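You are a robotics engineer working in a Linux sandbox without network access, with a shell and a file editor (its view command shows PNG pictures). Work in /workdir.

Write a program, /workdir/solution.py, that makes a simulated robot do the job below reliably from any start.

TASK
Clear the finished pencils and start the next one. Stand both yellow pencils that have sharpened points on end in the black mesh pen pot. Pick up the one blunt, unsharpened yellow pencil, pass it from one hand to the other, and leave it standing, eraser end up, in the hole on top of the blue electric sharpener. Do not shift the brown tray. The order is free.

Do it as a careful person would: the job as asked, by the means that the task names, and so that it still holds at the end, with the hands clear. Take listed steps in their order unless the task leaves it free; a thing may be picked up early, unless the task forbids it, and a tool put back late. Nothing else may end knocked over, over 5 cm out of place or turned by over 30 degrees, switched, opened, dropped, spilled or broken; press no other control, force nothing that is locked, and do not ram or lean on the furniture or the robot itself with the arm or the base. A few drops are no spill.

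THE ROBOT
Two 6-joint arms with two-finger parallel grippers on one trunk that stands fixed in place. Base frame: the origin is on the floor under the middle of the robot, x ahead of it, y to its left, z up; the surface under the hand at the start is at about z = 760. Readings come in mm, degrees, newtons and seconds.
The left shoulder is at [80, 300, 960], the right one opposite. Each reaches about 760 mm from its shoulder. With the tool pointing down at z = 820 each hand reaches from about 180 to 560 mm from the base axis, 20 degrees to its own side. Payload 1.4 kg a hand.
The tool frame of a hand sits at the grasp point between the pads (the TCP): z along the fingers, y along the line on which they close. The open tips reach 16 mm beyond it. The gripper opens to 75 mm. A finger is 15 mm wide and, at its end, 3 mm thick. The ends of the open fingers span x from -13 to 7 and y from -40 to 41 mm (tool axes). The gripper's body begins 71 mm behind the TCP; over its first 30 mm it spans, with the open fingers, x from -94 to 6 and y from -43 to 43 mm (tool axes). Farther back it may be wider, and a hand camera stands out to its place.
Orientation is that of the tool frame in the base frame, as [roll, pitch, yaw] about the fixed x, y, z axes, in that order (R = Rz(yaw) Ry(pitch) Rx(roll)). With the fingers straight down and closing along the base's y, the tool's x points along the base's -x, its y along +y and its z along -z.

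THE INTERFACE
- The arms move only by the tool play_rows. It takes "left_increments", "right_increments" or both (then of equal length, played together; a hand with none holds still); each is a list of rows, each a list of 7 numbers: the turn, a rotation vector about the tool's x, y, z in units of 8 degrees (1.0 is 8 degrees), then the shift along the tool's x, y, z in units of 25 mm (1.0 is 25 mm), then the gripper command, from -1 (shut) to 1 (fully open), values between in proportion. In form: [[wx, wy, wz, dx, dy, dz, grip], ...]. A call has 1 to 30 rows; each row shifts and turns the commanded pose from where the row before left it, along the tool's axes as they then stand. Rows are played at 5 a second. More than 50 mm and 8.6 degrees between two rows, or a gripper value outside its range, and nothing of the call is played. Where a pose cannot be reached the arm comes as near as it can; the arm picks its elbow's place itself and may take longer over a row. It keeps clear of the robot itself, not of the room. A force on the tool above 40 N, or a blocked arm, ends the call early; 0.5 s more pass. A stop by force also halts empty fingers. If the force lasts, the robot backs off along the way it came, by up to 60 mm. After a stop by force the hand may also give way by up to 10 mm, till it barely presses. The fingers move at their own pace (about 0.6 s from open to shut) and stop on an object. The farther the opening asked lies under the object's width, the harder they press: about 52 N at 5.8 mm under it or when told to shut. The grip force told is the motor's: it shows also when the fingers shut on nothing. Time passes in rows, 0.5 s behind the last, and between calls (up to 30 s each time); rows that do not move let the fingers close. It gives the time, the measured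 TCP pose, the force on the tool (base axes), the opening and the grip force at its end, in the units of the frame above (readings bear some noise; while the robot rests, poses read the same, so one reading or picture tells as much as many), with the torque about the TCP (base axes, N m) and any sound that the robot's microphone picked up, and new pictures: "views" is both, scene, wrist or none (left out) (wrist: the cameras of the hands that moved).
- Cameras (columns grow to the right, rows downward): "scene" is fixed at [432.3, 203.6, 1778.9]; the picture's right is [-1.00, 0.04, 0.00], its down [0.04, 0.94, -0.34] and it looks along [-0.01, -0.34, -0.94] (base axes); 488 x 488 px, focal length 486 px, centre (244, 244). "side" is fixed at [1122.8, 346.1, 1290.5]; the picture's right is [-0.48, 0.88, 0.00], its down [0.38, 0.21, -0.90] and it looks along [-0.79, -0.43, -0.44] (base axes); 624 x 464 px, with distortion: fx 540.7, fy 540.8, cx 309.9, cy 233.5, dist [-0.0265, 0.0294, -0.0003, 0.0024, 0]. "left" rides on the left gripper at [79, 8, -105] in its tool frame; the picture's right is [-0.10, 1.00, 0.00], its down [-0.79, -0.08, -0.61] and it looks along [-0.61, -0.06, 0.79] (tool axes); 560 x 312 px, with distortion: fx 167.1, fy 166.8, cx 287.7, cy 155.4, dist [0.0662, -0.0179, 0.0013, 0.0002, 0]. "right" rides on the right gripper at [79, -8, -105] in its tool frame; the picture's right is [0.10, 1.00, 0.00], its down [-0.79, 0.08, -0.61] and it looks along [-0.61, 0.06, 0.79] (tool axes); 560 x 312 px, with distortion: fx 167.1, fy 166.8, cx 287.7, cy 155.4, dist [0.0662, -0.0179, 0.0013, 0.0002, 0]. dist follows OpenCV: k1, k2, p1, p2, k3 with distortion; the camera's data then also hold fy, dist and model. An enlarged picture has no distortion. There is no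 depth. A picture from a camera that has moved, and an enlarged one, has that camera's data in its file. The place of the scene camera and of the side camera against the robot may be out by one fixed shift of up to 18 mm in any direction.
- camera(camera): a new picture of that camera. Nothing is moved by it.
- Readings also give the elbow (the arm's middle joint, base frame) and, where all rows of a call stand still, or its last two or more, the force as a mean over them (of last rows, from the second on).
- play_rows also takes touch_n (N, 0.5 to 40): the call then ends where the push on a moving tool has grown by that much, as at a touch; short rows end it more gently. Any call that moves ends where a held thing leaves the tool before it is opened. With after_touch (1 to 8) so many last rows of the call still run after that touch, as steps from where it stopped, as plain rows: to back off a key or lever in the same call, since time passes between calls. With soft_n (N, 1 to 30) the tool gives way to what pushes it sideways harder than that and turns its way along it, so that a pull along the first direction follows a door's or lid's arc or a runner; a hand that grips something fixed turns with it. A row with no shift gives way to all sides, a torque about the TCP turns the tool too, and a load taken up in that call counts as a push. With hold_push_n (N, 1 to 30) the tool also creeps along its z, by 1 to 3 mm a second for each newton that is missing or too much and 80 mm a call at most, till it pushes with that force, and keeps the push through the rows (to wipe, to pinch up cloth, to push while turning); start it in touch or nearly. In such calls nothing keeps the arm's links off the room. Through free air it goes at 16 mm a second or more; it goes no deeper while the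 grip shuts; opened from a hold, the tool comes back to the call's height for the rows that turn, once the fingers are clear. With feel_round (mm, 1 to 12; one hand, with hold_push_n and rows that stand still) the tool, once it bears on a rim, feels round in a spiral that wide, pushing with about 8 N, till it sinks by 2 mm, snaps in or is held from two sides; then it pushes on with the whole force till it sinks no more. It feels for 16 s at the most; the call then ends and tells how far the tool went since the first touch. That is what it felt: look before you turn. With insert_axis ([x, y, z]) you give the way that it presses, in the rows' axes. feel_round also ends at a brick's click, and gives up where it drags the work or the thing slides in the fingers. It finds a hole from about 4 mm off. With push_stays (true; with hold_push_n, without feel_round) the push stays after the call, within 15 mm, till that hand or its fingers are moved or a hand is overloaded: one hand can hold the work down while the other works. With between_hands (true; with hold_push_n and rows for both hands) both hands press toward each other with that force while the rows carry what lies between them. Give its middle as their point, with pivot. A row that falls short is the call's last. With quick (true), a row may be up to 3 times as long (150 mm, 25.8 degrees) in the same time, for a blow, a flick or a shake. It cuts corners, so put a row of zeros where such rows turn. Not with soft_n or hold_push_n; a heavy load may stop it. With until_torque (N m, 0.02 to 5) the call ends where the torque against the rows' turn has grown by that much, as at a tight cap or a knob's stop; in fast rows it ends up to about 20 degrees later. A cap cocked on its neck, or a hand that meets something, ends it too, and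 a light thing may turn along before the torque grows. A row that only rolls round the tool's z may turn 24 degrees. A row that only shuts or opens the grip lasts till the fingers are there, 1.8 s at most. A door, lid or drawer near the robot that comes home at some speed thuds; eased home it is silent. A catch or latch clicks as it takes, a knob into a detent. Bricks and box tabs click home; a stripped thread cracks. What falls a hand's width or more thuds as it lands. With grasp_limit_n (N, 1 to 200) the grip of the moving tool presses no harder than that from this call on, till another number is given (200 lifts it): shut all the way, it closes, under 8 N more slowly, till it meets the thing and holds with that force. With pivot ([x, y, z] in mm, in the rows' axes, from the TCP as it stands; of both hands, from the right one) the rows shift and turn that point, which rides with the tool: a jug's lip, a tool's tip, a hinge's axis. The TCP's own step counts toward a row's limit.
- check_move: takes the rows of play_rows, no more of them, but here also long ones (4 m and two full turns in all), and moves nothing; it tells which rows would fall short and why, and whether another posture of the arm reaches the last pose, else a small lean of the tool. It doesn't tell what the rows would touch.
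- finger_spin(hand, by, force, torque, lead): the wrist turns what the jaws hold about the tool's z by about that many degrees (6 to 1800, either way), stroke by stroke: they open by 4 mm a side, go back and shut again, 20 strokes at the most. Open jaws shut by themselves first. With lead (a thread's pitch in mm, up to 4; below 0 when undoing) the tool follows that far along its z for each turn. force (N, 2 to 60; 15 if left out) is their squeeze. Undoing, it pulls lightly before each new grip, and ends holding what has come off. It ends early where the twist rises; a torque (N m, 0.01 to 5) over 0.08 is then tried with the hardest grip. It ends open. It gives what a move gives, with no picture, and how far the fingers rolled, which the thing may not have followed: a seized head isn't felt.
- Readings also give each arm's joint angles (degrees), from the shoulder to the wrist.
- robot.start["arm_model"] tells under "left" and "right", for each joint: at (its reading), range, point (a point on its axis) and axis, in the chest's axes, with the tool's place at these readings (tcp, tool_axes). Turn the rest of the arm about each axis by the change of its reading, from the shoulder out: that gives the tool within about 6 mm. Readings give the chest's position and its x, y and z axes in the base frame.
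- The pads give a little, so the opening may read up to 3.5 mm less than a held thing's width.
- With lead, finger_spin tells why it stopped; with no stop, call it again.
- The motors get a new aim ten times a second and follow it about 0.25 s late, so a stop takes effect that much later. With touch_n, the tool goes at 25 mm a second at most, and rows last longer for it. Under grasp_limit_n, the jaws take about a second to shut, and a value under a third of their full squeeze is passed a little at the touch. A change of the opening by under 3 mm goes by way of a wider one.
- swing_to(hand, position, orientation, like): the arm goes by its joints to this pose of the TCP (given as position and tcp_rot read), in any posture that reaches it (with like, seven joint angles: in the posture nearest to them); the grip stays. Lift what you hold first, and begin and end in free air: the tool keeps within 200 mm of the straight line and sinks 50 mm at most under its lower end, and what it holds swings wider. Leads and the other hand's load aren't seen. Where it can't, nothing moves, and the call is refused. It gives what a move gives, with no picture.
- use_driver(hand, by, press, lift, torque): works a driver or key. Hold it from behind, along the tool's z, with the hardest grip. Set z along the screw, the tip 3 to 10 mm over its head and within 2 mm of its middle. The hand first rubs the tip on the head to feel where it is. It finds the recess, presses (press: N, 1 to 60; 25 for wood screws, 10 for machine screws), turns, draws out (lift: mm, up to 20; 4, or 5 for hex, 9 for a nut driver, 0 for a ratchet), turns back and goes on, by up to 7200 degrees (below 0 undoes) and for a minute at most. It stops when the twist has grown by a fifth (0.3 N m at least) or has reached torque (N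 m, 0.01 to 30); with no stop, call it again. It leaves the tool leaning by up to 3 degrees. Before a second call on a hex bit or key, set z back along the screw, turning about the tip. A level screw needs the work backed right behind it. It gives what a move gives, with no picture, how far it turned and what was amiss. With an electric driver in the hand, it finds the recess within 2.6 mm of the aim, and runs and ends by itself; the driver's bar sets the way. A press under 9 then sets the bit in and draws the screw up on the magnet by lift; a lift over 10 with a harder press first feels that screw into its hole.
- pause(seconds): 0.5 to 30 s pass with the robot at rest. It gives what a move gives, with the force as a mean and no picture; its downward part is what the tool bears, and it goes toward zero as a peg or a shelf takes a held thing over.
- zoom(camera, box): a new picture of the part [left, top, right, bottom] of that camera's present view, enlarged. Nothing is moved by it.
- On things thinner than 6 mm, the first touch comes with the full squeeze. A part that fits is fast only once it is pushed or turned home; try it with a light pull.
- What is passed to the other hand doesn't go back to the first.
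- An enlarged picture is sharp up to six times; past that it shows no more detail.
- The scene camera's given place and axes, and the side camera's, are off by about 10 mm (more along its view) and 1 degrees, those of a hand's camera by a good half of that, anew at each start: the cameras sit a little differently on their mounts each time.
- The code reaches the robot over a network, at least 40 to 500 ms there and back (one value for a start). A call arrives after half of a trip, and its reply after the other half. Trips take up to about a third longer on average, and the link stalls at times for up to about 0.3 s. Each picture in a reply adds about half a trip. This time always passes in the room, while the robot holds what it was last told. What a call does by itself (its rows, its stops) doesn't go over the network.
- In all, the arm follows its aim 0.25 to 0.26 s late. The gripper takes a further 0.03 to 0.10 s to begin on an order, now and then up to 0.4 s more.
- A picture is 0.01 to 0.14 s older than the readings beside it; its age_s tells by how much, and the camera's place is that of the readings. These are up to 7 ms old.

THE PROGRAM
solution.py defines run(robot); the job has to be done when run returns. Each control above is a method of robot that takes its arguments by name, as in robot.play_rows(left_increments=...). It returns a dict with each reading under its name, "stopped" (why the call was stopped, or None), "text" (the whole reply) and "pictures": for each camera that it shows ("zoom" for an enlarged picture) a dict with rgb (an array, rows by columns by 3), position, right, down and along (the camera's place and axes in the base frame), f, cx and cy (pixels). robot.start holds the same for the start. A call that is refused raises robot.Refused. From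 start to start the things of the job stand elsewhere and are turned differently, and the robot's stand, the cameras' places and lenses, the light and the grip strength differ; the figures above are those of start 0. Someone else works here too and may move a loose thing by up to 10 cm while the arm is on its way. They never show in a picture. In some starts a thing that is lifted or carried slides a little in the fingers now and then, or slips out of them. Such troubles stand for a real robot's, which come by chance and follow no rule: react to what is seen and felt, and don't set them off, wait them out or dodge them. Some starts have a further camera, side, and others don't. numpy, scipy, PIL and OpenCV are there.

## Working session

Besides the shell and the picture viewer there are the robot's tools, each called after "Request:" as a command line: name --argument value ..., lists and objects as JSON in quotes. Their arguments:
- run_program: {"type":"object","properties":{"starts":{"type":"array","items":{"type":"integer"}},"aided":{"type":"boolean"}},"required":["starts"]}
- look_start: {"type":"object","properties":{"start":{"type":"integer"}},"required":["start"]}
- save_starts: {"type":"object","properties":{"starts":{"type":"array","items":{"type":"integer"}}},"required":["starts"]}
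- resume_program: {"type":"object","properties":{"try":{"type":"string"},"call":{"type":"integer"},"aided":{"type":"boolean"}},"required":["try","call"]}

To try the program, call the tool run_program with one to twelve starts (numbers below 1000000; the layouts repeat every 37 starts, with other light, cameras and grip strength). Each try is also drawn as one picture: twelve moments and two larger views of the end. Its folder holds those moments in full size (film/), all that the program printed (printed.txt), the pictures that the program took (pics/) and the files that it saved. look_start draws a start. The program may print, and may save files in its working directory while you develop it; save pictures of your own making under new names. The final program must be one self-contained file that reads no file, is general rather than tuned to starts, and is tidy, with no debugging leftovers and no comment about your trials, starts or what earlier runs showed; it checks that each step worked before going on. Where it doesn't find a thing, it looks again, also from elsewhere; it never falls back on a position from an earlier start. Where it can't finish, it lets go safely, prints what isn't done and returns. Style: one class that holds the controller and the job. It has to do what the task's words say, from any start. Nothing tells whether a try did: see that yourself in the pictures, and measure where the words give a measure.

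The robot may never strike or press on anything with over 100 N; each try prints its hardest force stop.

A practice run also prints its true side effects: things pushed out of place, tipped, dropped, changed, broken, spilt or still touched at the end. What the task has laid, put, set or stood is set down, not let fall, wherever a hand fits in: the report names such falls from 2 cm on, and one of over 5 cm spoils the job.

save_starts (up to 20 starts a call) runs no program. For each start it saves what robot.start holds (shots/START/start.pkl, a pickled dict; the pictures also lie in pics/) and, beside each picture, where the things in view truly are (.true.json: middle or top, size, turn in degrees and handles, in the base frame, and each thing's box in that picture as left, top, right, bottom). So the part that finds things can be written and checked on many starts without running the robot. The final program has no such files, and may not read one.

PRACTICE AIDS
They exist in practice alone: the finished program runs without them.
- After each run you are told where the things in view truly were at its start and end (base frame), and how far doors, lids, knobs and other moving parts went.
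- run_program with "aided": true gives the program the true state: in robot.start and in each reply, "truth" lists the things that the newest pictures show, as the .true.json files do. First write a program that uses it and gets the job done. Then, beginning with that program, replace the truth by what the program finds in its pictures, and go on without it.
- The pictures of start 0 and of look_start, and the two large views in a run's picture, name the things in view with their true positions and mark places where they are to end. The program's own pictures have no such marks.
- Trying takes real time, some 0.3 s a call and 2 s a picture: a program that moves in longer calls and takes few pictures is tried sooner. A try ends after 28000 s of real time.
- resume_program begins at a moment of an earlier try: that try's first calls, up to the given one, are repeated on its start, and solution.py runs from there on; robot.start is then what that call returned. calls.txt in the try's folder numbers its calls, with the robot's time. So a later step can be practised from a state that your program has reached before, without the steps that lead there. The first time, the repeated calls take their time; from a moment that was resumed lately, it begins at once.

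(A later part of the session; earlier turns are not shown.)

```bash
cd /workdir; sed -n 1,330p src/06_control.py
```

```text
# ----------------------------------------------------------------- the job

ROUNDS = 16
RAISED = DESK + 215
HOLE_TRIALS = np.array([(0, 0, 0), (-1.2, 0, 0), (1.2, 0, 0), (0, 0, 0), (0, 1.6, 0), (0, -1.6, 0), (-2, 1.5, 0), (2, 0, 0), (-2, -1.5, 0)])


class PencilJob:
    """The controller and the job. A step that goes wrong raises RuntimeError; the job then looks again."""

    def __init__(self, robot):
        self.robot, self.now = robot, robot.start
        self.arms = {hand: make_arm(hand, USUAL_ERRORS) for hand in SIDE}
        self.aim = {hand: self.read_pose(hand) for hand in SIDE}
        self.slack = dict.fromkeys(SIDE, 0.0)
        self.opening = dict.fromkeys(SIDE, FULL_OPENING)
        self.way_out = {}
        self.lenses, self.scene_error, self.tour_views = {}, np.eye(4), []
        self.obstacles = [disc(np.zeros(2), 2000, DESK + SHARPENER_HEIGHT)]
        self.pot = self.sharpener = self.seated = self.held = self.taker = None
        self.lying, self.potted = [], []
        self.times_laid = self.idle_rounds = 0

    # ------------------------------------------------------------ readings

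    def read_pose(self, hand):
        R = Rotation.from_euler("xyz", self.now[hand + "_tcp_rot"], degrees=True).as_matrix()
        return pose(R, self.now[hand + "_position"])

    def read_joints(self, hand):
        return joints_for(NOMINAL[hand], self.read_pose(hand))

    def take_readings(self, reply):
        """Keeps a reply's readings, and the side of its play that each first joint now rests on."""
        before = {hand: self.read_joints(hand)[0] for hand in SIDE}
        self.now = reply
        for hand in SIDE:
            self.slack[hand] = np.clip(self.slack[hand] - (self.read_joints(hand)[0] - before[hand]) / USUAL_ERRORS[PLAY][0], -1, 1)

    def joints(self, hand):
        """The true joint angles."""
        q = self.read_joints(hand)
        return q + joint_errors(self.arms[hand], q, self.slack[hand])

    def tool(self, hand):
        return forward(self.arms[hand], self.joints(hand))

    def posture(self, hand):
        return self.arms[hand], self.joints(hand), self.now[hand + "_grip_width"]

    def grips_pencil(self, hand):
        return 2.5 < self.now[hand + "_grip_width"] < 10

    def carries(self, hand):
        return self.held is not None and self.held.hand == hand

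    def held_ends(self):
        return apply(self.tool(self.held.hand) @ self.held.grip, SHAFT)

    def standing(self):
        return self.potted + [self.seated] * (self.seated is not None)

    def room(self, hand=None, without=None, more=()):
        """All that is known to be in the way; for one hand, the other arm and its load too."""
        obstacles = self.obstacles + [disc(shape, radius, shape[2]) for shape, radius in
                                      ((self.pot, POT_RADIUS), (self.sharpener, SHARPENER_RADIUS)) if shape is not None]
        pencils = [pencil.ends for pencil in self.lying if pencil is not without] + self.standing()
        if hand and self.carries(OTHER[hand]):
            pencils.append(self.held_ends())
        arm = [arm_cloud(*self.posture(OTHER[hand]))] if hand else []
        return make_room(obstacles, [*(points_along(ends, 25) for ends in pencils), *arm, *more])

    # -------------------------------------------------------------- motion

    def send(self, hand, aims):
        """Plays commanded poses, and checks that the arm went free and that a held pencil is still there."""
        aims = np.vstack([straight_path(A, B, 48, 8.4) for A, B in zip([self.aim[hand], *aims], aims)])
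        for first in range(0, len(aims), 30):
            poses = np.array([self.aim[hand], *aims[first:first + 30]])
            steps = inverse(poses[:-1]) @ poses[1:]
            rows = np.c_[turn_vector(steps[:, :3, :3]) / 8, steps[:, :3, 3] / 25, np.full(len(steps), 2 * self.opening[hand] / FULL_OPENING - 1)]
            self.take_readings(self.robot.play_rows(**{hand + "_increments": rows.tolist()}))
            self.aim[hand] = self.read_pose(hand) if self.now["stopped"] else poses[-1]
            if self.held is not None and not self.grips_pencil(self.held.hand):
                self.held = None
                raise RuntimeError("the pencil has slipped out of the fingers")
            if self.now["stopped"]:
                raise RuntimeError(f"the {hand} arm was stopped: {self.now['stopped']}")

    def play(self, hand, path):
        """Runs an arm along true joint angles, leading each joint by its friction.

        If it ends far off, the robot has changed the commanded pose on the way, and the aim is set right.
        """
        before = self.read_joints(hand)
        lead = joints_for(NOMINAL[hand], self.aim[hand]) - before
        slack, last, aims = self.slack[hand], self.joints(hand)[0], []
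        for true in path:
            if abs(true[0] - last) > 0.04:
                slack, last = -np.sign(true[0] - last), true[0]
            q = true - joint_errors(self.arms[hand], true, slack)
            lead, before = np.where(np.abs(q - before) > 0.04, np.sign(q - before) * FRICTION, lead + before - q), q
            aims.append(forward(NOMINAL[hand], q + lead))
        self.send(hand, aims + aims[-1:] * 2)
        miss = inverse(forward(NOMINAL[hand], before)) @ self.read_pose(hand)
        if norm(miss[:3, 3]) > 5 or norm(turn_vector(miss[:3, :3])) > 1.5:
            self.aim[hand] = self.aim[hand] @ miss

    def line(self, hand, goal, step=15.0):
        self.play(hand, joints_for(self.arms[hand], straight_path(self.tool(hand), goal, step)))

    def steer(self, hand, goal, step, gain=1.0):
        """Moves the aim on by what the hand lacks of a pose nearby, so that each joint keeps the lead it has."""
        misses = joints_for(self.arms[hand], straight_path(self.tool(hand), goal, step)) - self.joints(hand)
        self.send(hand, forward(NOMINAL[hand], joints_for(NOMINAL[hand], self.aim[hand]) + gain * misses))

    def glide(self, hand, goal, way, step):
        """Steers to a pose along a direction, step by step; False if the hand gets stuck before it.

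        The arm is soft, so a few steps against something press on it only lightly.
        """
        left = [(goal - self.tool(hand))[:3, 3] @ way]
        while left[-1] > 0.5:
            if (len(left) > 5 and left[-6] - left[-1] < step) or len(left) > 60:
                return False
            self.steer(hand, shifted(goal, -max(left[-1] - step, 0) * way), 0.7 * step, 0.8)
            left.append((goal - self.tool(hand))[:3, 3] @ way)
        return True

    def try_travel(self, hand, goal):
        """Goes round all that is in the way to true joint angles; False if there is no such route."""
        load = apply(self.held.grip, points_along(SHAFT, 16)) if self.carries(hand) else np.zeros((0, 3))
        room = self.room(hand)
        for margin in (ROUTE_MARGIN, ROUTE_MARGIN / 2):
            if (path := find_route(self.arms[hand], room, self.joints(hand), goal, load, margin)) is not None:
                self.play(hand, path)
                return True
        return False

    def travel(self, hand, goal):
        if not self.try_travel(hand, joints_for(self.arms[hand], goal)):
            raise RuntimeError(f"there is no free way for the {hand} arm")

    def park(self, *hands):
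        """Takes arms out of the way; one that the other blocks goes second."""
        def off(hand):
            return np.abs(self.joints(hand) - mirrored(hand, PARK)).max()

        for hand in hands * 2:
            if off(hand) > 4:
                self.try_travel(hand, mirrored(hand, PARK))
        if max(map(off, hands)) > 15:
            raise RuntimeError("an arm has no free way back")

    def set_opening(self, hand, width):
        self.opening[hand] = width
        self.send(hand, [self.aim[hand]] * 4)

    def withdraw(self, hand):
        """Leaves a tight place by its planned way out, with the fingers open unless they carry the pencil."""
        if not self.carries(hand) and self.opening[hand] < OPENING:
            self.set_opening(hand, OPENING)
        if hand in self.way_out:
            self.line(hand, self.way_out.pop(hand), 10.0)

    def release(self, hand, way_out):
        self.held, self.way_out[hand] = None, way_out
        self.withdraw(hand)

    # ------------------------------------------------------------ pictures

    def placed(self, camera, picture):
        """A picture as a view, with its camera's true pose."""
        view = make_view(camera, picture)
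        if camera in SIDE:
            view.q, view.slack, view.tool = self.read_joints(camera), self.slack[camera], self.tool(camera)
            view.T = hand_camera_pose(self.arms[camera], view)
        else:
            view.T = self.scene_error @ view.given
        view.free = free_depth(view, [self.posture(hand) for hand in SIDE])
        return view

    def picture(self, camera):
        return self.placed(camera, self.robot.camera(camera=camera)["pictures"][camera])

    def close_up(self, camera, points, margin=30.0):
        """An enlarged view of points and their surroundings, as far as the camera has them in its picture."""
        view = SimpleNamespace(**vars(self.lenses[camera]))
        if camera in SIDE:
            view.T = self.tool(camera) @ inverse(view.tool) @ view.T
        size = np.array(view.grey.shape[::-1])
        uv = pixels(view, (points[:, None] + margin * np.vstack([np.eye(3), -np.eye(3)])).reshape(-1, 3))
        uv = uv[((uv >= 0) & (uv < size)).all(1)]
        if not len(uv) or np.ptp(uv, axis=0).min() < 10:
            return self.picture(camera)
        box = [*np.floor(uv.min(0)), *np.ceil(uv.max(0))]
        return self.placed(camera, self.robot.zoom(camera=camera, box=[int(b) for b in box])["pictures"]["zoom"])

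    def look_at(self, targets, earlier, keep_clear=(), margin=30.0):
        """Takes a free hand's camera to where it best shows a row of targets; returns its enlarged view, if any, in a list."""
        choices = [(merit, hand, q) for hand in SIDE if not self.carries(hand) for merit, q in
                   plan_views(self.arms[hand], self.room(hand, more=keep_clear), self.lenses[hand], targets, earlier)]
        for merit, hand, q in sorted(choices, key=lambda choice: -choice[0])[:6]:
            if merit > 0 and self.try_travel(hand, q):
                return [self.close_up(hand, targets, margin)]
        return []

    def search(self, find, targets, views, least=2, **options):
        """Adds hand views of the targets, at least so many and four at most, until `find` makes something of them; else None."""
        for count in range(5):
            if count:
                views = views + self.look_at(targets, views[-2:], **options)
            if count >= least and (found := find(views)) is not None:
                return found
        return None

    def tour(self):
        views = []
        for hand in SIDE:
            for q in TOUR:
                self.play(hand, joint_path(self.arms[hand], self.joints(hand), mirrored(hand, q)))
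                views.append(self.picture(hand))
            self.play(hand, joint_path(self.arms[hand], self.joints(hand), mirrored(hand, PARK)))
        return views

    def calibrate(self):
        """Raises and parks both arms, then finds the errors of arms and cameras from a tour of pictures."""
        for hand in SIDE:
            self.line(hand, shifted(self.tool(hand), max(RAISED - self.tool(hand)[2, 3], 0) * Z), 25.0)
            self.opening[hand] = OPENING
            self.play(hand, joint_path(self.arms[hand], self.joints(hand), mirrored(hand, PARK)))
        views = [self.picture("scene"), *self.tour()]
        arms, poses, agreeing = calibrate(views)
        if agreeing[0] < 10 or np.median(agreeing) < 15:
            raise RuntimeError("the cameras could not be calibrated")
        for view, T in zip(views, poses):
            view.T = T
        rise = level_error(views)
        for view in views:
            view.T = shifted(view.T, rise * Z)
        for arm in arms.values():
            arm.base = shifted(arm.base, rise * Z)
        self.arms, self.scene_error, self.tour_views = arms, views[0].T @ inverse(views[0].given), views[1:]
        self.lenses = {camera: self.picture(camera) for camera in ("scene", *SIDE)}

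    # ------------------------------------------------------------- looking

    def find_shape(self, scene, others, known, guess_in, spread):
        """The pot's rim or the sharpener's panel: where it was if it still shows there, else wherever it shows now."""
        def fit(guess, views, spread):
            shape, share = fit_outline([self.close_up("scene", guess[None, :3], 70), *views], guess, spread, 5.0)
            return shape if share > 0.35 else None

        if known is not None and (shape := fit(known, [], spread * KEEP_SIZE)) is not None:
            return shape
        for view in [scene, *others[::4]]:
            guess = guess_in(view)
            for views in [others] * bool(others) + [[]] if guess is not None else []:
                if (shape := fit(guess, views, spread if views else spread * KEEP_SIZE)) is not None:
                    return shape
        return None

    def still_there(self, pencil):
        ends = follow_pencil([self.close_up("scene", pencil.ends)], pencil.ends, pencil.blunt, (8, 8, 0.1), 6.0)
        return ends is not None and norm(ends - pencil.ends).max() < 4

    def find_lying(self, view, others):
        """Adds the pencils that a view shows lying and that are not yet known."""
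        stripes = yellow_stripes(view) if self.missing() else []
        close = [self.close_up("scene", stripe, 50) if view.camera == "scene" else view for stripe in stripes]
        for stripe, first in zip(stripes, close):
            known = [at_height(view, ends, stripe[0, 2]) for ends in [pencil.ends for pencil in self.lying] + self.standing()]
            if not self.missing() or any((distance_to_segment(points_along(stripe, 10), ends) < 9).mean() > 0.45 for ends in known):
                continue
            pencil = lying_pencil(first, stripe, others) or self.search(lambda views: lying_pencil(first, stripe, views[1:]),
                                                                         points_along(stripe, 6), [first])
            if pencil and not any(norm(end[:2] - self.pot[:2]) < POT_RADIUS and end[2] < self.pot[2] - 10 for end in pencil.ends):
                self.lying.append(pencil)

    def check_pot(self, expected):
        """Finds the pencils that stand in the pot; the hands look too if the scene camera shows fewer than expected."""
        rim = self.pot[:3]
        targets = np.vstack([rim, ring_points(rim + 60 * Z, 80, 8), rim + 80 * Z])

        def find(views):
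            self.potted = max(self.potted, potted_pencils(views[-1], rim), key=len)
            return self.potted if len(self.potted) >= min(expected, 2) else None

        self.potted = []
        self.obstacles.append(disc(rim, 100, DESK + PENCIL_LENGTH))
        self.search(find, targets, [self.close_up("scene", targets)], 0)
        self.park(*SIDE)
        self.obstacles.pop()

    def check_sharpener(self):
        """Finds whether the blunt pencil stands in the sharpener."""
        hole = self.sharpener[:3]
        self.obstacles.append(disc(hole, 15, hole[2] + PENCIL_LENGTH - HOLE_DEPTH))
        self.seated = self.search(lambda views: seated_pencil(views, hole), hole + np.outer(np.linspace(10, 140, 8), Z), [])
        self.park(*SIDE)

    def missing(self):
        return len(self.lying) + len(self.standing()) + (self.held is not None) < 3

    def look_round(self):
        """Finds anew where the pot, the sharpener and the pencils are; what the scene camera misses, the hands look for."""
        for hand in SIDE:
            self.withdraw(hand)
        self.park(*SIDE)
        scene, others, self.tour_views = self.picture("scene"), self.tour_views, []
        pot = self.find_shape(scene, others, self.pot, pot_guess, POT_SPREAD)
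        sharpener = self.find_shape(scene, others, self.sharpener, sharpener_guess, PANEL_SPREAD)
        if pot is None or sharpener is None:
            self.tour_views = self.look_from_above()
            raise RuntimeError("the pot or the sharpener is not to be seen")
        self.pot, self.sharpener = pot, sharpener
        self.obstacles = fixed_obstacles(scene, [pencil_of(stripe, False) for stripe in yellow_stripes(scene)])
        self.lying = [pencil for pencil in self.lying if self.still_there(pencil)]
        self.check_pot(len(self.potted))
        if self.seated is not None:
            self.check_sharpener()
        self.find_lying(scene, others)
        if self.missing():
            views = self.look_from_above()
            for view in views:
                self.find_lying(view, [other for other in views if other is not view])
        if self.missing():
            self.park(*SIDE)
            self.check_pot(len(self.potted) + 1)
        if self.missing() and self.seated is None and self.taker:
```

```bash
cd /workdir; sed -n 330,600p src/06_control.py
```

```text
        if self.missing() and self.seated is None and self.taker:
            self.check_sharpener()
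        self.park(*SIDE)

    def look_from_above(self):
        """Hand views of the whole desk, from those postures of the tour that can be reached."""
        views = []
        for hand in SIDE:
            self.park(*SIDE)
            for q in TOUR[1::2]:
                if arm_clearance(self.arms[hand], self.room(), forward(self.arms[hand], mirrored(hand, q))) > ROUTE_MARGIN:
                    views += [self.picture(hand)] if self.try_travel(hand, mirrored(hand, q)) else []
        return views

    def measure_grip(self, views):
        """Sets the held pencil's grip right by views of it; returns its ends, or None if they don't show it."""
        held, tool = self.held, self.tool(self.held.hand)
        others = [pencil.ends for pencil in self.lying] + self.standing()
        ends = held_pencil([hiding(view, others) for view in views], tool, self.held_ends(), held.blunt)
        if ends is not None:
            held.grip = inverse(tool) @ frame(direction(ends), (tool @ held.grip)[:3, 1], ends[1])
        return ends

    def confirm(self, shape, name, keep_clear):
        """The pot's rim or the sharpener's panel, set right by new views while the pencil is at it."""
        def find(views):
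            found, share = fit_outline(views, shape, SHIFT_ONLY)
            return found if share > 0.3 else None

        targets = np.vstack([shape[:3], outline(shape, 8)[0], shape[:3] + Z])
        views = [self.close_up(camera, targets) for camera in ("scene", OTHER[self.held.hand])]
        if (found := self.search(find, targets, views, 0, keep_clear=keep_clear)) is None:
            raise RuntimeError(f"the {name} is no longer where it was seen")
        return found

    # ------------------------------------------------------------ choosing

    def grip_uses(self, blunt):
        """For each hand, how well each grip of the table serves the pencil's next step."""
        room, grips = self.room(), make_grip(GRIP_AT, GRIP_TILT, GRIP_FLIP, 7.0)

        def rate(plan, wanted):
            return {hand: np.array([plan(self.arms[hand], grip)[1] if want else -np.inf for grip, want in zip(grips, wanted)]) for hand in SIDE}

        if not blunt:
            frames = pot_frames(self.pot[:3], self.potted)
            return rate(lambda arm, grip: plan_potting(arm, room, grip, *frames, 200), GRIP_AT > 110)
        seating = rate(lambda arm, grip: plan_seating(arm, room, grip, self.sharpener[:3]), GRIP_AT > 60)
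        apart = np.abs(GRIP_AT[:, None] - GRIP_AT) >= HANDS_APART
        uses = {hand: np.where(apart, seating[OTHER[hand]], -np.inf).max(1) for hand in SIDE}
        return {self.taker: seating[self.taker], OTHER[self.taker]: uses[OTHER[self.taker]] - 40} if self.taker else uses

    def choose_pick(self, pencil):
        """The best grasp; and the spots where the pencil may be laid first, if no grasp serves its next step well."""
        room, uses = self.room(without=pencil), self.grip_uses(pencil.blunt)
        picks = [pick for hand in SIDE for pick in possible_picks(self.arms[hand], room, pencil.ends, not pencil.blunt)]
        choices = [(pick.merit + uses[pick.hand][pick.index], pick, None) for pick in picks]
        if max((choice[0] for choice in choices), default=-np.inf) < 4 - 10 * self.times_laid:
            spots = laying_spots(self.arms, room, uses, not pencil.blunt)
            for pick in sorted(picks, key=lambda pick: 0.03 * abs(GRIP_AT[pick.index] - 95) - pick.merit)[:12]:
                detour = 70 if pencil.blunt and self.taker == OTHER[pick.hand] else 22
                choices.append((pick.merit + plan_laying(self.arms[pick.hand], room, pick.grip, *spots)[1] - detour, pick, spots))
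        merit, *choice = max(choices, key=lambda choice: choice[0], default=[-np.inf])
        return choice if merit > -np.inf else None

    def choose_pencil(self):
        """The next pencil, with its grasp and spots; the blunt one comes last, as it will stand in the way."""
        for pencil in sorted(self.lying, key=lambda pencil: (pencil.blunt, pencil.ends[:, 2].max())):
            if choice := self.choose_pick(pencil):
                return pencil, *choice
        raise RuntimeError("a pencil lies where no hand can grasp it" if self.lying else "a pencil is not to be seen")

    # --------------------------------------------------------------- steps

    def pick_up(self):
        pencil, pick, spots = self.choose_pencil()
        self.idle_rounds = 0
        hand, arm, flat = pick.hand, self.arms[pick.hand], lies_flat(pencil.ends)
        self.travel(hand, hover(arm, lying_frame(pick.ends) @ pick.roll @ inverse(pick.grip)))
        views = [self.close_up(camera, points_along(pick.ends, 12)) for camera in (hand, "scene")]
        ends = follow_pencil(views, pick.ends, pencil.blunt, (8, 8, 0.3 if flat else 1.0), 10.0)
        self.lying = [other for other in self.lying if other is not pencil]
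        if ends is None or norm(ends - pick.ends).max() > 10:
            raise RuntimeError("the pencil is no longer where it was seen")
        grasp = lying_frame(ends) @ pick.roll @ inverse(pick.grip)
        way = unit((grasp - hover(arm, grasp))[:3, 3])
        self.way_out[hand] = hover(arm, grasp)
        self.line(hand, hover(arm, grasp, 24), 8.0)
        self.glide(hand, shifted(grasp, 4 * flat * way), way, 2.5)
        self.set_opening(hand, 0.0)
        if not self.grips_pencil(hand):
            raise RuntimeError("the fingers missed the pencil")
        self.held = SimpleNamespace(hand=hand, grip=pick.grip, blunt=pencil.blunt, spots=spots)
        if pencil.blunt and hand != self.taker:
            self.taker = None
        if flat:
            clear = plan_drawing_out(arm, self.room(), self.tool(hand), ends)
            self.line(hand, shifted(self.tool(hand), 5 * Z))
            self.line(hand, clear, 6.0)
            self.way_out[hand] = hover(arm, clear, 55)
        self.withdraw(hand)

    def sweep(self, poses):
        """The room that the carrying arm needs at these poses."""
        arm = self.arms[self.held.hand]
        return [arm_cloud(arm, joints_for(arm, T), OPENING) for T in poses]

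    def bring(self, plan):
        """Carries the pencil to the first pose of a plan, until pictures show that it sits in the fingers as planned.

        Returns the plan's poses, set right for the measured grip; or None if there is no plan for that grip.
        """
        held = self.held
        for _ in range(4):
            self.park(OTHER[held.hand])
            planned = held.grip
            if (poses := plan(planned)) is None:
                return None
            self.travel(held.hand, poses[0])
            targets = points_along(self.held_ends(), 12)
            if self.search(self.measure_grip, targets, [self.close_up("scene", targets, 60)], 1, keep_clear=self.sweep(poses), margin=50) is None:
                raise RuntimeError("the held pencil is not to be seen")
            if norm(apply(held.grip, SHAFT) - apply(planned, SHAFT)).max() < 8:
                return [T @ planned @ inverse(held.grip) for T in poses]
        raise RuntimeError("the pencil keeps sliding in the fingers")

    def lay_down(self):
        """Lays the held pencil on free desk, where it can be grasped in a way that serves better."""
        held, room = self.held, self.room()
        spots = held.spots or laying_spots(self.arms, room, self.grip_uses(held.blunt), not held.blunt)
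        if (poses := self.bring(lambda grip: plan_laying(self.arms[held.hand], room, grip, *spots)[0])) is None:
            raise RuntimeError("there is no place to lay the pencil")
        over, down = poses
        self.way_out[held.hand] = over
        self.line(held.hand, shifted(down, 10 * Z), 8.0)
        self.glide(held.hand, down, -Z, 2.5)
        self.lying.append(SimpleNamespace(ends=self.held_ends() * [1, 1, 0] + (DESK + PENCIL_RADIUS) * Z, blunt=held.blunt))
        self.times_laid += 1
        self.release(held.hand, over)

    def put_in_pot(self):
        hand, room, frames = self.held.hand, self.room(), pot_frames(self.pot[:3], self.potted)
        if (poses := self.bring(lambda grip: plan_potting(self.arms[hand], room, grip, *frames)[0])) is None:
            return self.lay_down()
        pot = self.confirm(self.pot, "pot", self.sweep(poses))
        over, down, back = shifted(np.array(poses), (pot - self.pot)[:3] * [1, 1, 0])
        self.way_out[hand] = over
        self.line(hand, over)
        self.line(hand, down, 6.0)
        self.confirm(pot, "pot", self.sweep(poses))
        self.obstacles.append(disc(pot, 100, DESK + PENCIL_LENGTH))
        self.potted.append(self.held_ends())
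        self.times_laid = 0
        self.release(hand, back)

    def hand_over(self):
        """Passes the held pencil to the other hand, in a grip that suits the sharpener."""
        held, room = self.held, self.room()
        giver, taker = held.hand, OTHER[held.hand]
        grips = make_grip(GRIP_AT, GRIP_TILT, GRIP_FLIP, GRIP_DEPTH)
        merits = np.array([plan_seating(self.arms[taker], room, grip, self.sharpener[:3])[1] for grip in grips])
        meeting = SimpleNamespace()

        def plan(grip):
            apart = np.abs(GRIP_AT - (grip[:3, 3] - PAD) @ grip[:3, 0])
            merit = np.where(apart > HANDS_APART - 15, merits + 0.2 * np.minimum(apart, HANDS_APART) - tilt_cost(False), -np.inf)
            for k in np.argsort(-merit)[:min(6, np.isfinite(merit).sum())]:
                if found := plan_meeting(self.arms[giver], self.arms[taker], room, grip, grips[k]):
                    meeting.grip, meeting.roll = grips[k], spin(X, found[1])
                    return [found[0]]
            return None

        def take_pose(back):
            T = self.tool(giver) @ held.grip @ meeting.roll @ inverse(meeting.grip)
            return shifted(T, -back * T[:3, 2])

        if self.bring(plan) is None:
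            return self.lay_down()
        self.travel(taker, take_pose(60))
        expected = self.held_ends()
        ends = self.measure_grip([self.close_up(camera, points_along(expected, 12)) for camera in ("scene", *SIDE)])
        if ends is None or norm(ends - expected).max() > 10:
            raise RuntimeError("the held pencil is no longer where it was seen")
        self.way_out[taker] = take_pose(60)
        self.line(taker, take_pose(28), 8.0)
        self.glide(taker, take_pose(0), take_pose(0)[:3, 2], 3.0)
        self.set_opening(taker, 0.0)
        if not self.grips_pencil(taker):
            raise RuntimeError("the second hand missed the pencil")
        del self.way_out[taker]
        held.hand, held.grip, self.taker = taker, meeting.grip, taker
        self.way_out[giver] = shifted(self.tool(giver), -60 * self.tool(giver)[:3, 2])
        self.withdraw(giver)

    def put_in_sharpener(self):
        held, room, hole = self.held, self.room(), self.sharpener[:3]
        hand = held.hand
        if (poses := self.bring(lambda grip: plan_seating(self.arms[hand], room, grip, hole)[0])) is None:
            return self.lay_down()
        across, keep_clear = (poses[0] @ held.grip)[:3, 1], self.sweep(poses)

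        def upright(point):
            return frame(-Z, across, point) @ inverse(held.grip)

        def find_hole(views):
            panel, share = fit_outline(views, self.sharpener, SHIFT_ONLY, 3.0)
            return panel[:3] if len(views) > 1 and share > 0.5 and self.measure_grip(views) is not None else None

        targets = np.vstack([hole, ring_points(hole, 45, 6), hole + np.outer(np.linspace(20, 90, 5), Z)])
        for attempt, miss in enumerate(HOLE_TRIALS):
            self.line(hand, upright(hole + 16 * Z), 4.0)
            if attempt % 3 == 0:
                hole = self.search(find_hole, targets, [], keep_clear=keep_clear, margin=15)
                if hole is None or angle_between(direction(self.held_ends()), -Z) > 5:
                    raise RuntimeError("pencil and sharpener are no longer as they were seen")
            self.way_out[hand] = upright(hole + miss + 25 * Z)
            if self.glide(hand, upright(hole + miss - 11 * Z), -Z, 1.8):
                self.steer(hand, upright(self.held_ends()[1] * [1, 1, 0] + (hole[2] - HOLE_DEPTH + 6) * Z), 2.0)
                if self.held_ends()[1, 2] < hole[2] - HOLE_DEPTH + 13:
                    self.confirm(self.sharpener, "sharpener", keep_clear)
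                    self.seated = self.held_ends()
                    return self.release(hand, shifted(self.tool(hand), -55 * self.tool(hand)[:3, 2]))
            self.line(hand, shifted(self.tool(hand), (hole[2] + 25 - self.held_ends()[1, 2]) * Z), 4.0)
        raise RuntimeError("the pencil does not go into the sharpener")

    def next_step(self):
        """Takes one pencil a stage further."""
        if self.held is None:
            self.idle_rounds += 1
            self.pick_up()
        if self.held.spots:
            self.lay_down()
        elif not self.held.blunt:
            self.put_in_pot()
        else:
            if self.held.hand != self.taker:
                self.hand_over()
            if self.held is not None:
                self.put_in_sharpener()

    def left_to_do(self):
        return (["a sharpened pencil is not in the pot"] * (2 - len(self.potted))
                + ["the blunt pencil is not in the sharpener"] * (self.seated is None))

    def attempt(self, step):
        """Runs a step and tells whether it worked."""
        try:
            step()
        except (RuntimeError, self.robot.Refused) as trouble:
            print(f"Trouble: {trouble}.")
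            return False
        return True

    def run(self):
        if any(self.attempt(self.calibrate) for _ in range(2)):
            for _ in range(ROUNDS):
                if self.attempt(self.look_round):
                    if not self.left_to_do() or self.idle_rounds == 2:
                        break
                    self.attempt(self.next_step)
        for hand in SIDE:
            self.attempt(lambda: self.withdraw(hand))
        if self.held is not None:
            self.attempt(self.lay_down)
        self.attempt(lambda: self.park(*SIDE))
        print("Not done: " + "; ".join(self.left_to_do()) + "." if self.left_to_do() else "Done.")


def run(robot):
    PencilJob(robot).run()
```

```bash
cd /workdir; cat src/05_planning.py
```

```text
# ---------------------------------------------------------------- clearance

RAISES = np.array([(0, shoulder, elbow, 0, 0, 0) for shoulder, elbow in ((10, 0), (25, 0), (0, 15), (20, 20), (45, 0), (10, 45))])
LOOKOUTS = np.random.default_rng(0).uniform((-50, -35, 22, -45, -72, -103), (85, 70, 125, 88, 72, 103), (40000, 6))
LOOKOUT_HEIGHT, ROUTE_MARGIN = 140.0, 28.0


def make_room(obstacles, clouds):
    """What a hand has to keep clear of: obstacles on the desk, and clouds of points (pencils, the other arm)."""
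    return SimpleNamespace(maps=np.dstack([m for m, _ in obstacles]).astype(np.float32), tops=np.array([top for _, top in obstacles]),
                           cloud=cKDTree(np.vstack([np.zeros((1, 3)), *clouds])))


def arm_cloud(arm, q, opening):
    links = points_along(link_segments(arm, q), 10).reshape(-1, 1, 3) + LINK_RADIUS * np.vstack([np.eye(3), -np.eye(3)])
    return np.vstack([apply(forward(arm, q), hand_points(opening)), links.reshape(-1, 3)])


def clearances(room, points):
    """How far points are from each obstacle, from the trunk, and from the clouds."""
    cloud = np.minimum(room.cloud.query(points, distance_upper_bound=80)[0], 80) - 6
    return np.concatenate([np.maximum(room.maps[grid_cells(points)], points[..., 2:] - room.tops),
                           points[..., :1] - TRUNK_FRONT, cloud[..., None]], -1)


def clearance(room, points):
    return clearances(room, points).min(-1)


def arm_clearances(arm, room, T, opening):
    """The clearances of hand and links at each pose, and last that from the desk, which only the fingers may touch."""
    points = apply(T, hand_points(opening))
    links = points_along(link_segments(arm, joints_for(arm, T))[..., 1:, :, :], 4)
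    links = np.maximum(links, [TRUNK_FRONT + 100, -np.inf, 0])
    gaps = np.minimum(clearances(room, points).min(-2), clearances(room, links).min((-2, -3)) - LINK_RADIUS)
    return np.concatenate([gaps, points[..., 2 * len(FINGER):, 2:].min(-2) - DESK - 4], -1)


def arm_clearance(arm, room, T, opening=OPENING):
    return arm_clearances(arm, room, T, opening).min(-1)


def find_route(arm, room, start, goal, load, margin):
    """Joint angles from start to goal, by way of raised postures if need be, that keep arm and load (tool frame) clear.

    A stretch may come as near to an obstacle as start or goal are, if it begins or ends there.
    """
    def gaps(q):
        T = forward(arm, q)
        points = apply(T, np.vstack([FINGER, load]))
        return np.minimum(arm_clearances(arm, room, T, OPENING), np.dstack([clearances(room, points), points[..., 2] - DESK]).min(1))

    park = mirrored(arm.hand, PARK)
    stops = [park] + [stop for q in (start, goal) for stop in (*(q - RAISES), np.r_[q[0], park[1:]], np.r_[q[0], park[1:3], q[3:]])]
    nodes = np.vstack([start, goal, np.clip(stops, JOINT_LOW + 8, JOINT_HIGH - 8)])
    needed = np.minimum(gaps(nodes) - 3, margin)
    needed[2:] = margin
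    cost, checked = np.abs(nodes[:, None] - nodes).max(-1) + 15, set()
    while (before := dijkstra(cost, indices=1, return_predecessors=True)[1])[0] >= 0:
        route = [0]
        while route[-1] != 1:
            route.append(before[route[-1]])
        for a, b in zip(route, route[1:]):
            if (a, b) not in checked and (gaps(joint_path(arm, nodes[a], nodes[b])) < np.minimum(needed[a], needed[b])).any():
                cost[a, b] = cost[b, a] = 0
                break
            checked.add((a, b))
        else:
            return np.vstack([joint_path(arm, nodes[a], nodes[b]) for a, b in zip(route, route[1:])])
    return None


def plan_views(arm, room, lens, targets, earlier):
    """Postures from which a hand's camera shows a row of targets, from a side that earlier views lack, with their merits.

    `lens` is any view of that camera.
    """
    q = mirrored(arm.hand, LOOKOUTS)
    T = forward(arm, q)
    cameras = T @ inverse(lens.tool) @ lens.T
    middle, along = targets.mean(0), unit(targets[-1] - targets[0])
    sights = middle - cameras[:, :3, 3]
    planes = np.cross(along, unit(sights))
    merit = np.minimum(norm(planes), 0.8) * np.clip(-2 * unit(sights)[:, 2], 0.05, 1) / (1 + np.abs(norm(sights) - 200) / 500)
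    for view in earlier:
        merit *= 0.05 + np.minimum(norm(np.cross(unit(planes), unit(np.cross(along, middle - eye(view))))), 0.85)
    shown = visible(lens, apply(lens.T @ inverse(cameras), targets))
    best = np.argsort(-merit * shown.mean(1) ** 3)[:400]
    best = best[(arm_clearance(arm, room, T[best]) > ROUTE_MARGIN + 5) & (apply(T[best], hand_points(OPENING))[..., 2].min(1) > DESK + LOOKOUT_HEIGHT)]
    lines = targets + np.linspace(0.15, 0.9, 12)[:, None, None, None] * (cameras[best, None, :3, 3] - targets)
    merit = merit[best] * (shown[best] & (clearance(room, lines).min(0) > 4)).mean(1) ** 3
    return list(zip(merit, q[best]))


# ---------------------------------------------------------------- planning
# A pencil's frame has its origin at the leading end (the blunt one, or that which goes into the pot) and its x toward
# that end. A grip is this frame in the tool's, with z away from the hand.

SHAFT = np.outer([-PENCIL_LENGTH, 0], X)
REVERSED = pose(turn(Z, 180), SHAFT[0])
HANDS_APART, GRIP_DEPTH = 60.0, 9.0
GRIP_AT, GRIP_TILT, GRIP_FLIP = combinations(np.arange(35, 156, 10), np.arange(-40, 41, 8), (0, 180))


def fingers_reach(down):
    """How far the finger tips go beyond the TCP in a direction of the tool's frame."""
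    return (down @ FINGER[FINGER[:, 2] == FINGER_TIP].T).max(-1)


def make_grip(at, tilt, flip, depth):
    """Held `at` from the leading end and `depth` from the finger tips; that end lies on the camera's side unless flipped."""
    R = turn(Y, -np.asarray(tilt)) @ turn(Z, flip)
    centre = PAD + R[..., 2] * (fingers_reach(R[..., 2]) - depth - R[..., 2] @ PAD)[..., None]
    return pose(R, centre + np.asarray(at)[..., None] * R[..., 0])


def lying_frame(ends):
    return frame(direction(ends), np.cross(direction(ends), Z), ends[..., 1, :])


def lies_flat(ends):
    """Whether a pencil lies on the desk or on a low thing, so that the fingers can't pass below it."""
    return ends[:, 2].max() < DESK + CLUTTER_HEIGHT + 12 and np.ptp(ends[:, 2]) < 12


def hover(arm, T, height=60.0):
    """The pose over a grasp, within the fingers' plane, and drawn toward the shoulder."""
    along = unit(np.cross(T[..., :3, 1], Z))
    inward = (unit(arm.base[:3, 3] - T[..., :3, 3]) * along).sum(-1, keepdims=True)
    return shifted(T, height * (np.cross(along, T[..., :3, 1]) + 0.3 * inward * along))


def reach_merit(arm, *stages):
    """Rates rows of poses by their distance from the joint limits; minus infinity out of reach."""
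    room = np.min([joint_room(arm, T) for T in stages], 0)
    return np.where(room > 2, np.minimum(room, 10) + 0.02 * room, -np.inf)


def gap_merit(gap):
    return np.where(gap > 1, 0.6 * (np.minimum(gap, 15) - 15) + 0.08 * (np.minimum(gap, 35) - 35), -np.inf)


def best_clear(merit, gaps, most=1500):
    """The index and merit of the best choice once `gaps(indices)`, its clearance, is counted in; the index may be None."""
    order = np.argsort(-merit)[:min(most, np.isfinite(merit).sum())]
    best = None, -np.inf
    for first in range(0, len(order), 50):
        chunk = order[first:first + 50]
        if merit[chunk[0]] < best[1] + 1:
            break
        total = merit[chunk] + gap_merit(gaps(chunk))
        if total.max() > best[1]:
            best = chunk[total.argmax()], total.max()
    return best


def best_poses(arm, room, stages, bonus, most=1500):
    """The best of the rows of poses to pass through (or None), and its merit."""
    index, merit = best_clear(reach_merit(arm, *stages) + bonus,
                              lambda k: np.min([arm_clearance(arm, room, T[k]) for T in stages], 0), most)
    return None if index is None else [T[index] for T in stages], merit


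def pot_frames(rim, standing):
    """Frames of a pencil on the pot's floor, and a bonus for room inside and for leaning away from the robot."""
    lean, way, aside = combinations((3, 12, 21), np.arange(0, 360, 30), (-15, 0, 15) if standing else (0,))
    up = unit(Z + np.tan(np.radians(lean))[:, None] * heading(way))
    depth = POT_HEIGHT - POT_FLOOR
    feet = rim - depth / 2 * (Z + up / up[:, 2:]) + aside[:, None] * heading(way + 90) + 3 * Z
    bonus = 0.08 * np.minimum(lean, 12) * np.cos(np.radians(way)) - 0.2 * np.clip(norm((feet - rim)[:, :2]) - 12, 0, None)
    for ends in standing:
        gap = distance_to_segment(points_along(np.stack([feet, feet + PENCIL_LENGTH * up], 1), 30), ends).min(1)
        bonus += 0.4 * (np.minimum(gap, 16) - 16)
    frames = frame(-up, Y, feet)[:, None] @ spin(X, np.arange(0, 360, 12))
    return frames.reshape(-1, 4, 4), np.repeat(bonus, frames.shape[1])


def plan_potting(arm, room, grip, frames, bonus, most=1500):
    """Poses over the pot, at its floor, and drawn back from the pencil."""
    down = frames @ inverse(grip)
    over = shifted(down, -(POT_HEIGHT + 20) * frames[:, :3, 0])
    return best_poses(arm, room, [over, down, shifted(down, 30 * Z - 45 * down[:, :3, 2])], bonus, most)


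def plan_seating(arm, room, grip, hole, most=1500):
    """Poses over the sharpener's hole, at its floor, and drawn back from the pencil."""
    down = frame(-Z, Y, hole - HOLE_DEPTH * Z) @ spin(X, np.arange(0, 360, 5)) @ inverse(grip)
    yaw = np.abs(joints_for(arm, down)[:, 4])
    return best_poses(arm, room, [shifted(down, (HOLE_DEPTH + 30) * Z), down, shifted(down, -55 * down[:, :3, 2])], -0.05 * yaw, most)


def possible_picks(arm, room, ends, reversible):
    """Every way to grasp a lying pencil: merit, grip (and its index), roll about the pencil, ends with the leading one last."""
    flat = lies_flat(ends)
    grips = make_grip(GRIP_AT, GRIP_TILT, GRIP_FLIP, PENCIL_RADIUS if flat else GRIP_DEPTH)
    if flat and ends[:, 2].min() > DESK + CLUTTER_HEIGHT / 2:
        room = SimpleNamespace(**vars(room) | dict(tops=np.r_[ends[:, 2].min() - 15, room.tops[1:]]))
    picks = []
    for way, roll in product((ends, ends[::-1])[:1 + reversible], (0,) if flat else (0, -14, 14)):
        T = lying_frame(way) @ spin(X, roll) @ inverse(grips)
        merit = reach_merit(arm, T, hover(arm, T)) - tilt_cost(flat) - 0.1 * abs(roll)
        k = np.flatnonzero(np.isfinite(merit))
        if len(k):
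            merit[k] += gap_merit(np.min([arm_clearance(arm, room, hover(arm, T[k], height)) for height in (0, 30)], 0))
        picks += [SimpleNamespace(hand=arm.hand, merit=merit[k], index=k, grip=grips[k], roll=spin(X, roll), ends=way)
                  for k in np.flatnonzero(np.isfinite(merit))]
    return picks


def plan_drawing_out(arm, room, T, ends):
    """The pose, a little higher than a grasp, that takes a flat pencil from under all that may overhang it."""
    shifts = np.arange(0, 121, 5)[:, None, None] * heading(azimuth(direction(ends)) + np.arange(0, 360, 15)) + 5 * Z
    poses, gaps = shifted(T, shifts), clearance(room, points_along(ends, 30) + shifts[..., None, :]).min(-1)
    arm_gaps = arm_clearance(arm, room, poses)
    free = (gaps > gaps[0] - 3) & (arm_gaps > np.minimum(arm_gaps[0] - 1, 8))
    free &= (joint_room(arm, poses) > 1) & (joint_room(arm, hover(arm, poses)) > 1)
    merit = np.where(np.logical_and.accumulate(free), np.minimum(gaps, 20) - 0.05 * norm(shifts), -np.inf)
    return poses.reshape(-1, 4, 4)[merit.argmax()]


def tilt_cost(flat):
    """Tilted finger tips get less hold of a pencil, the more so if it lies flat."""
    return (0.012 if flat else 0.002) * GRIP_TILT**2


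def laying_spots(arms, room, uses, reversible):
    """Frames of a pencil on free desk, each with the merit of the best useful grasp there; `uses` rates each arm's grips."""
    x, y, way = combinations(np.arange(330, 640, 25), np.arange(-160, 260, 25), np.arange(0, 360, 20))
    ends = np.c_[x, y, 0 * x + DESK + PENCIL_RADIUS][:, None] + heading(way)[:, None] * [[-PENCIL_LENGTH / 2], [PENCIL_LENGTH / 2]]
    gap = clearance(room, points_along(ends, 20)).min(1)
    ends, gap = ends[gap > 6], gap[gap > 6]
    frames, grips = lying_frame(ends), make_grip(GRIP_AT, GRIP_TILT, GRIP_FLIP, PENCIL_RADIUS)
    merit = np.full(len(frames), -np.inf)
    for hand, use in uses.items():
        use = use - tilt_cost(True)
        for k, way in product(np.argsort(-use)[:min(40, np.isfinite(use).sum())], (np.eye(4), REVERSED)[:1 + reversible]):
            T = frames @ way @ inverse(grips[k])
            better = np.flatnonzero(reach_merit(arms[hand], T) + use[k] > merit + 1)
            if len(better):
                T = T[better]
                found = reach_merit(arms[hand], T, hover(arms[hand], T)) + use[k] + gap_merit(arm_clearance(arms[hand], room, T) - 4)
                merit[better] = np.maximum(merit[better], found)
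    return frames, np.maximum(merit, -40 - 0.05 * norm(ends.mean(1) - [430, 0, DESK])) + 0.2 * np.minimum(gap, 26)


def plan_laying(arm, room, grip, frames, merit):
    """Poses over a spot and with the finger tips on the desk."""
    down = frames @ inverse(grip)
    down[:, 2, 3] = DESK + max(fingers_reach(grip[:3, 2]), grip[:3, 3] @ grip[:3, 2] + PENCIL_RADIUS)
    return best_poses(arm, room, [hover(arm, down), down], merit)


def hands_gap(grip, roll, second_grip):
    """The clearance between a hand that holds a pencil and one that comes to take it, rolled about the pencil."""
    taker = grip @ spin(X, roll) @ inverse(second_grip)
    points = np.vstack([apply(shifted(taker, -back * taker[:3, 2]), hand_points(opening)) for back, opening in ((0, 7), (0, OPENING + 10), (25, OPENING + 10))])
    return cKDTree(hand_points(7)).query(points)[0].min() - 5


def plan_meeting(giver, taker, room, grip, second_grip):
    """The giver's pose for a handover, and the roll about the pencil from which the taker comes; or None."""
    x, y, z, way, rise, turned = combinations((400, 470, 540), (-40, 30), (900, 950, 1000), np.arange(0, 360, 30), (-50, -25, 0, 25, 50), np.arange(0, 360, 20))
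    along = heading(way) * np.cos(np.radians(rise))[:, None] + np.outer(np.sin(np.radians(rise)), Z)
    frames = frame(along, heading(way + 90), np.c_[x, y, z] + PENCIL_LENGTH / 2 * along) @ spin(X, turned)
    bonus = reach_merit(giver, frames @ inverse(grip)) - 0.02 * (z - 900) - 0.02 * np.abs(x - 470)
    frames, bonus = frames[np.isfinite(bonus)], bonus[np.isfinite(bonus)]
    offers, best = frames @ inverse(grip), (-np.inf, None)
    for roll in (120, 180, 240):
        takes = frames @ spin(X, roll) @ inverse(second_grip)
        waits = shifted(takes, -60 * takes[:, :3, 2])

        def gaps(k):
            return np.min([arm_clearance(giver, room, offers[k]), arm_clearance(taker, room, takes[k]), arm_clearance(taker, room, waits[k]),
                           clearance(room, apply(frames[k], points_along(SHAFT, 12))).min(1)], 0) - 15

        k, merit = best_clear(bonus + reach_merit(taker, takes, waits) + gap_merit(hands_gap(grip, roll, second_grip) - 4), gaps)
        if merit > best[0]:
            best = merit, (offers[k], roll)
    return best[1]
```

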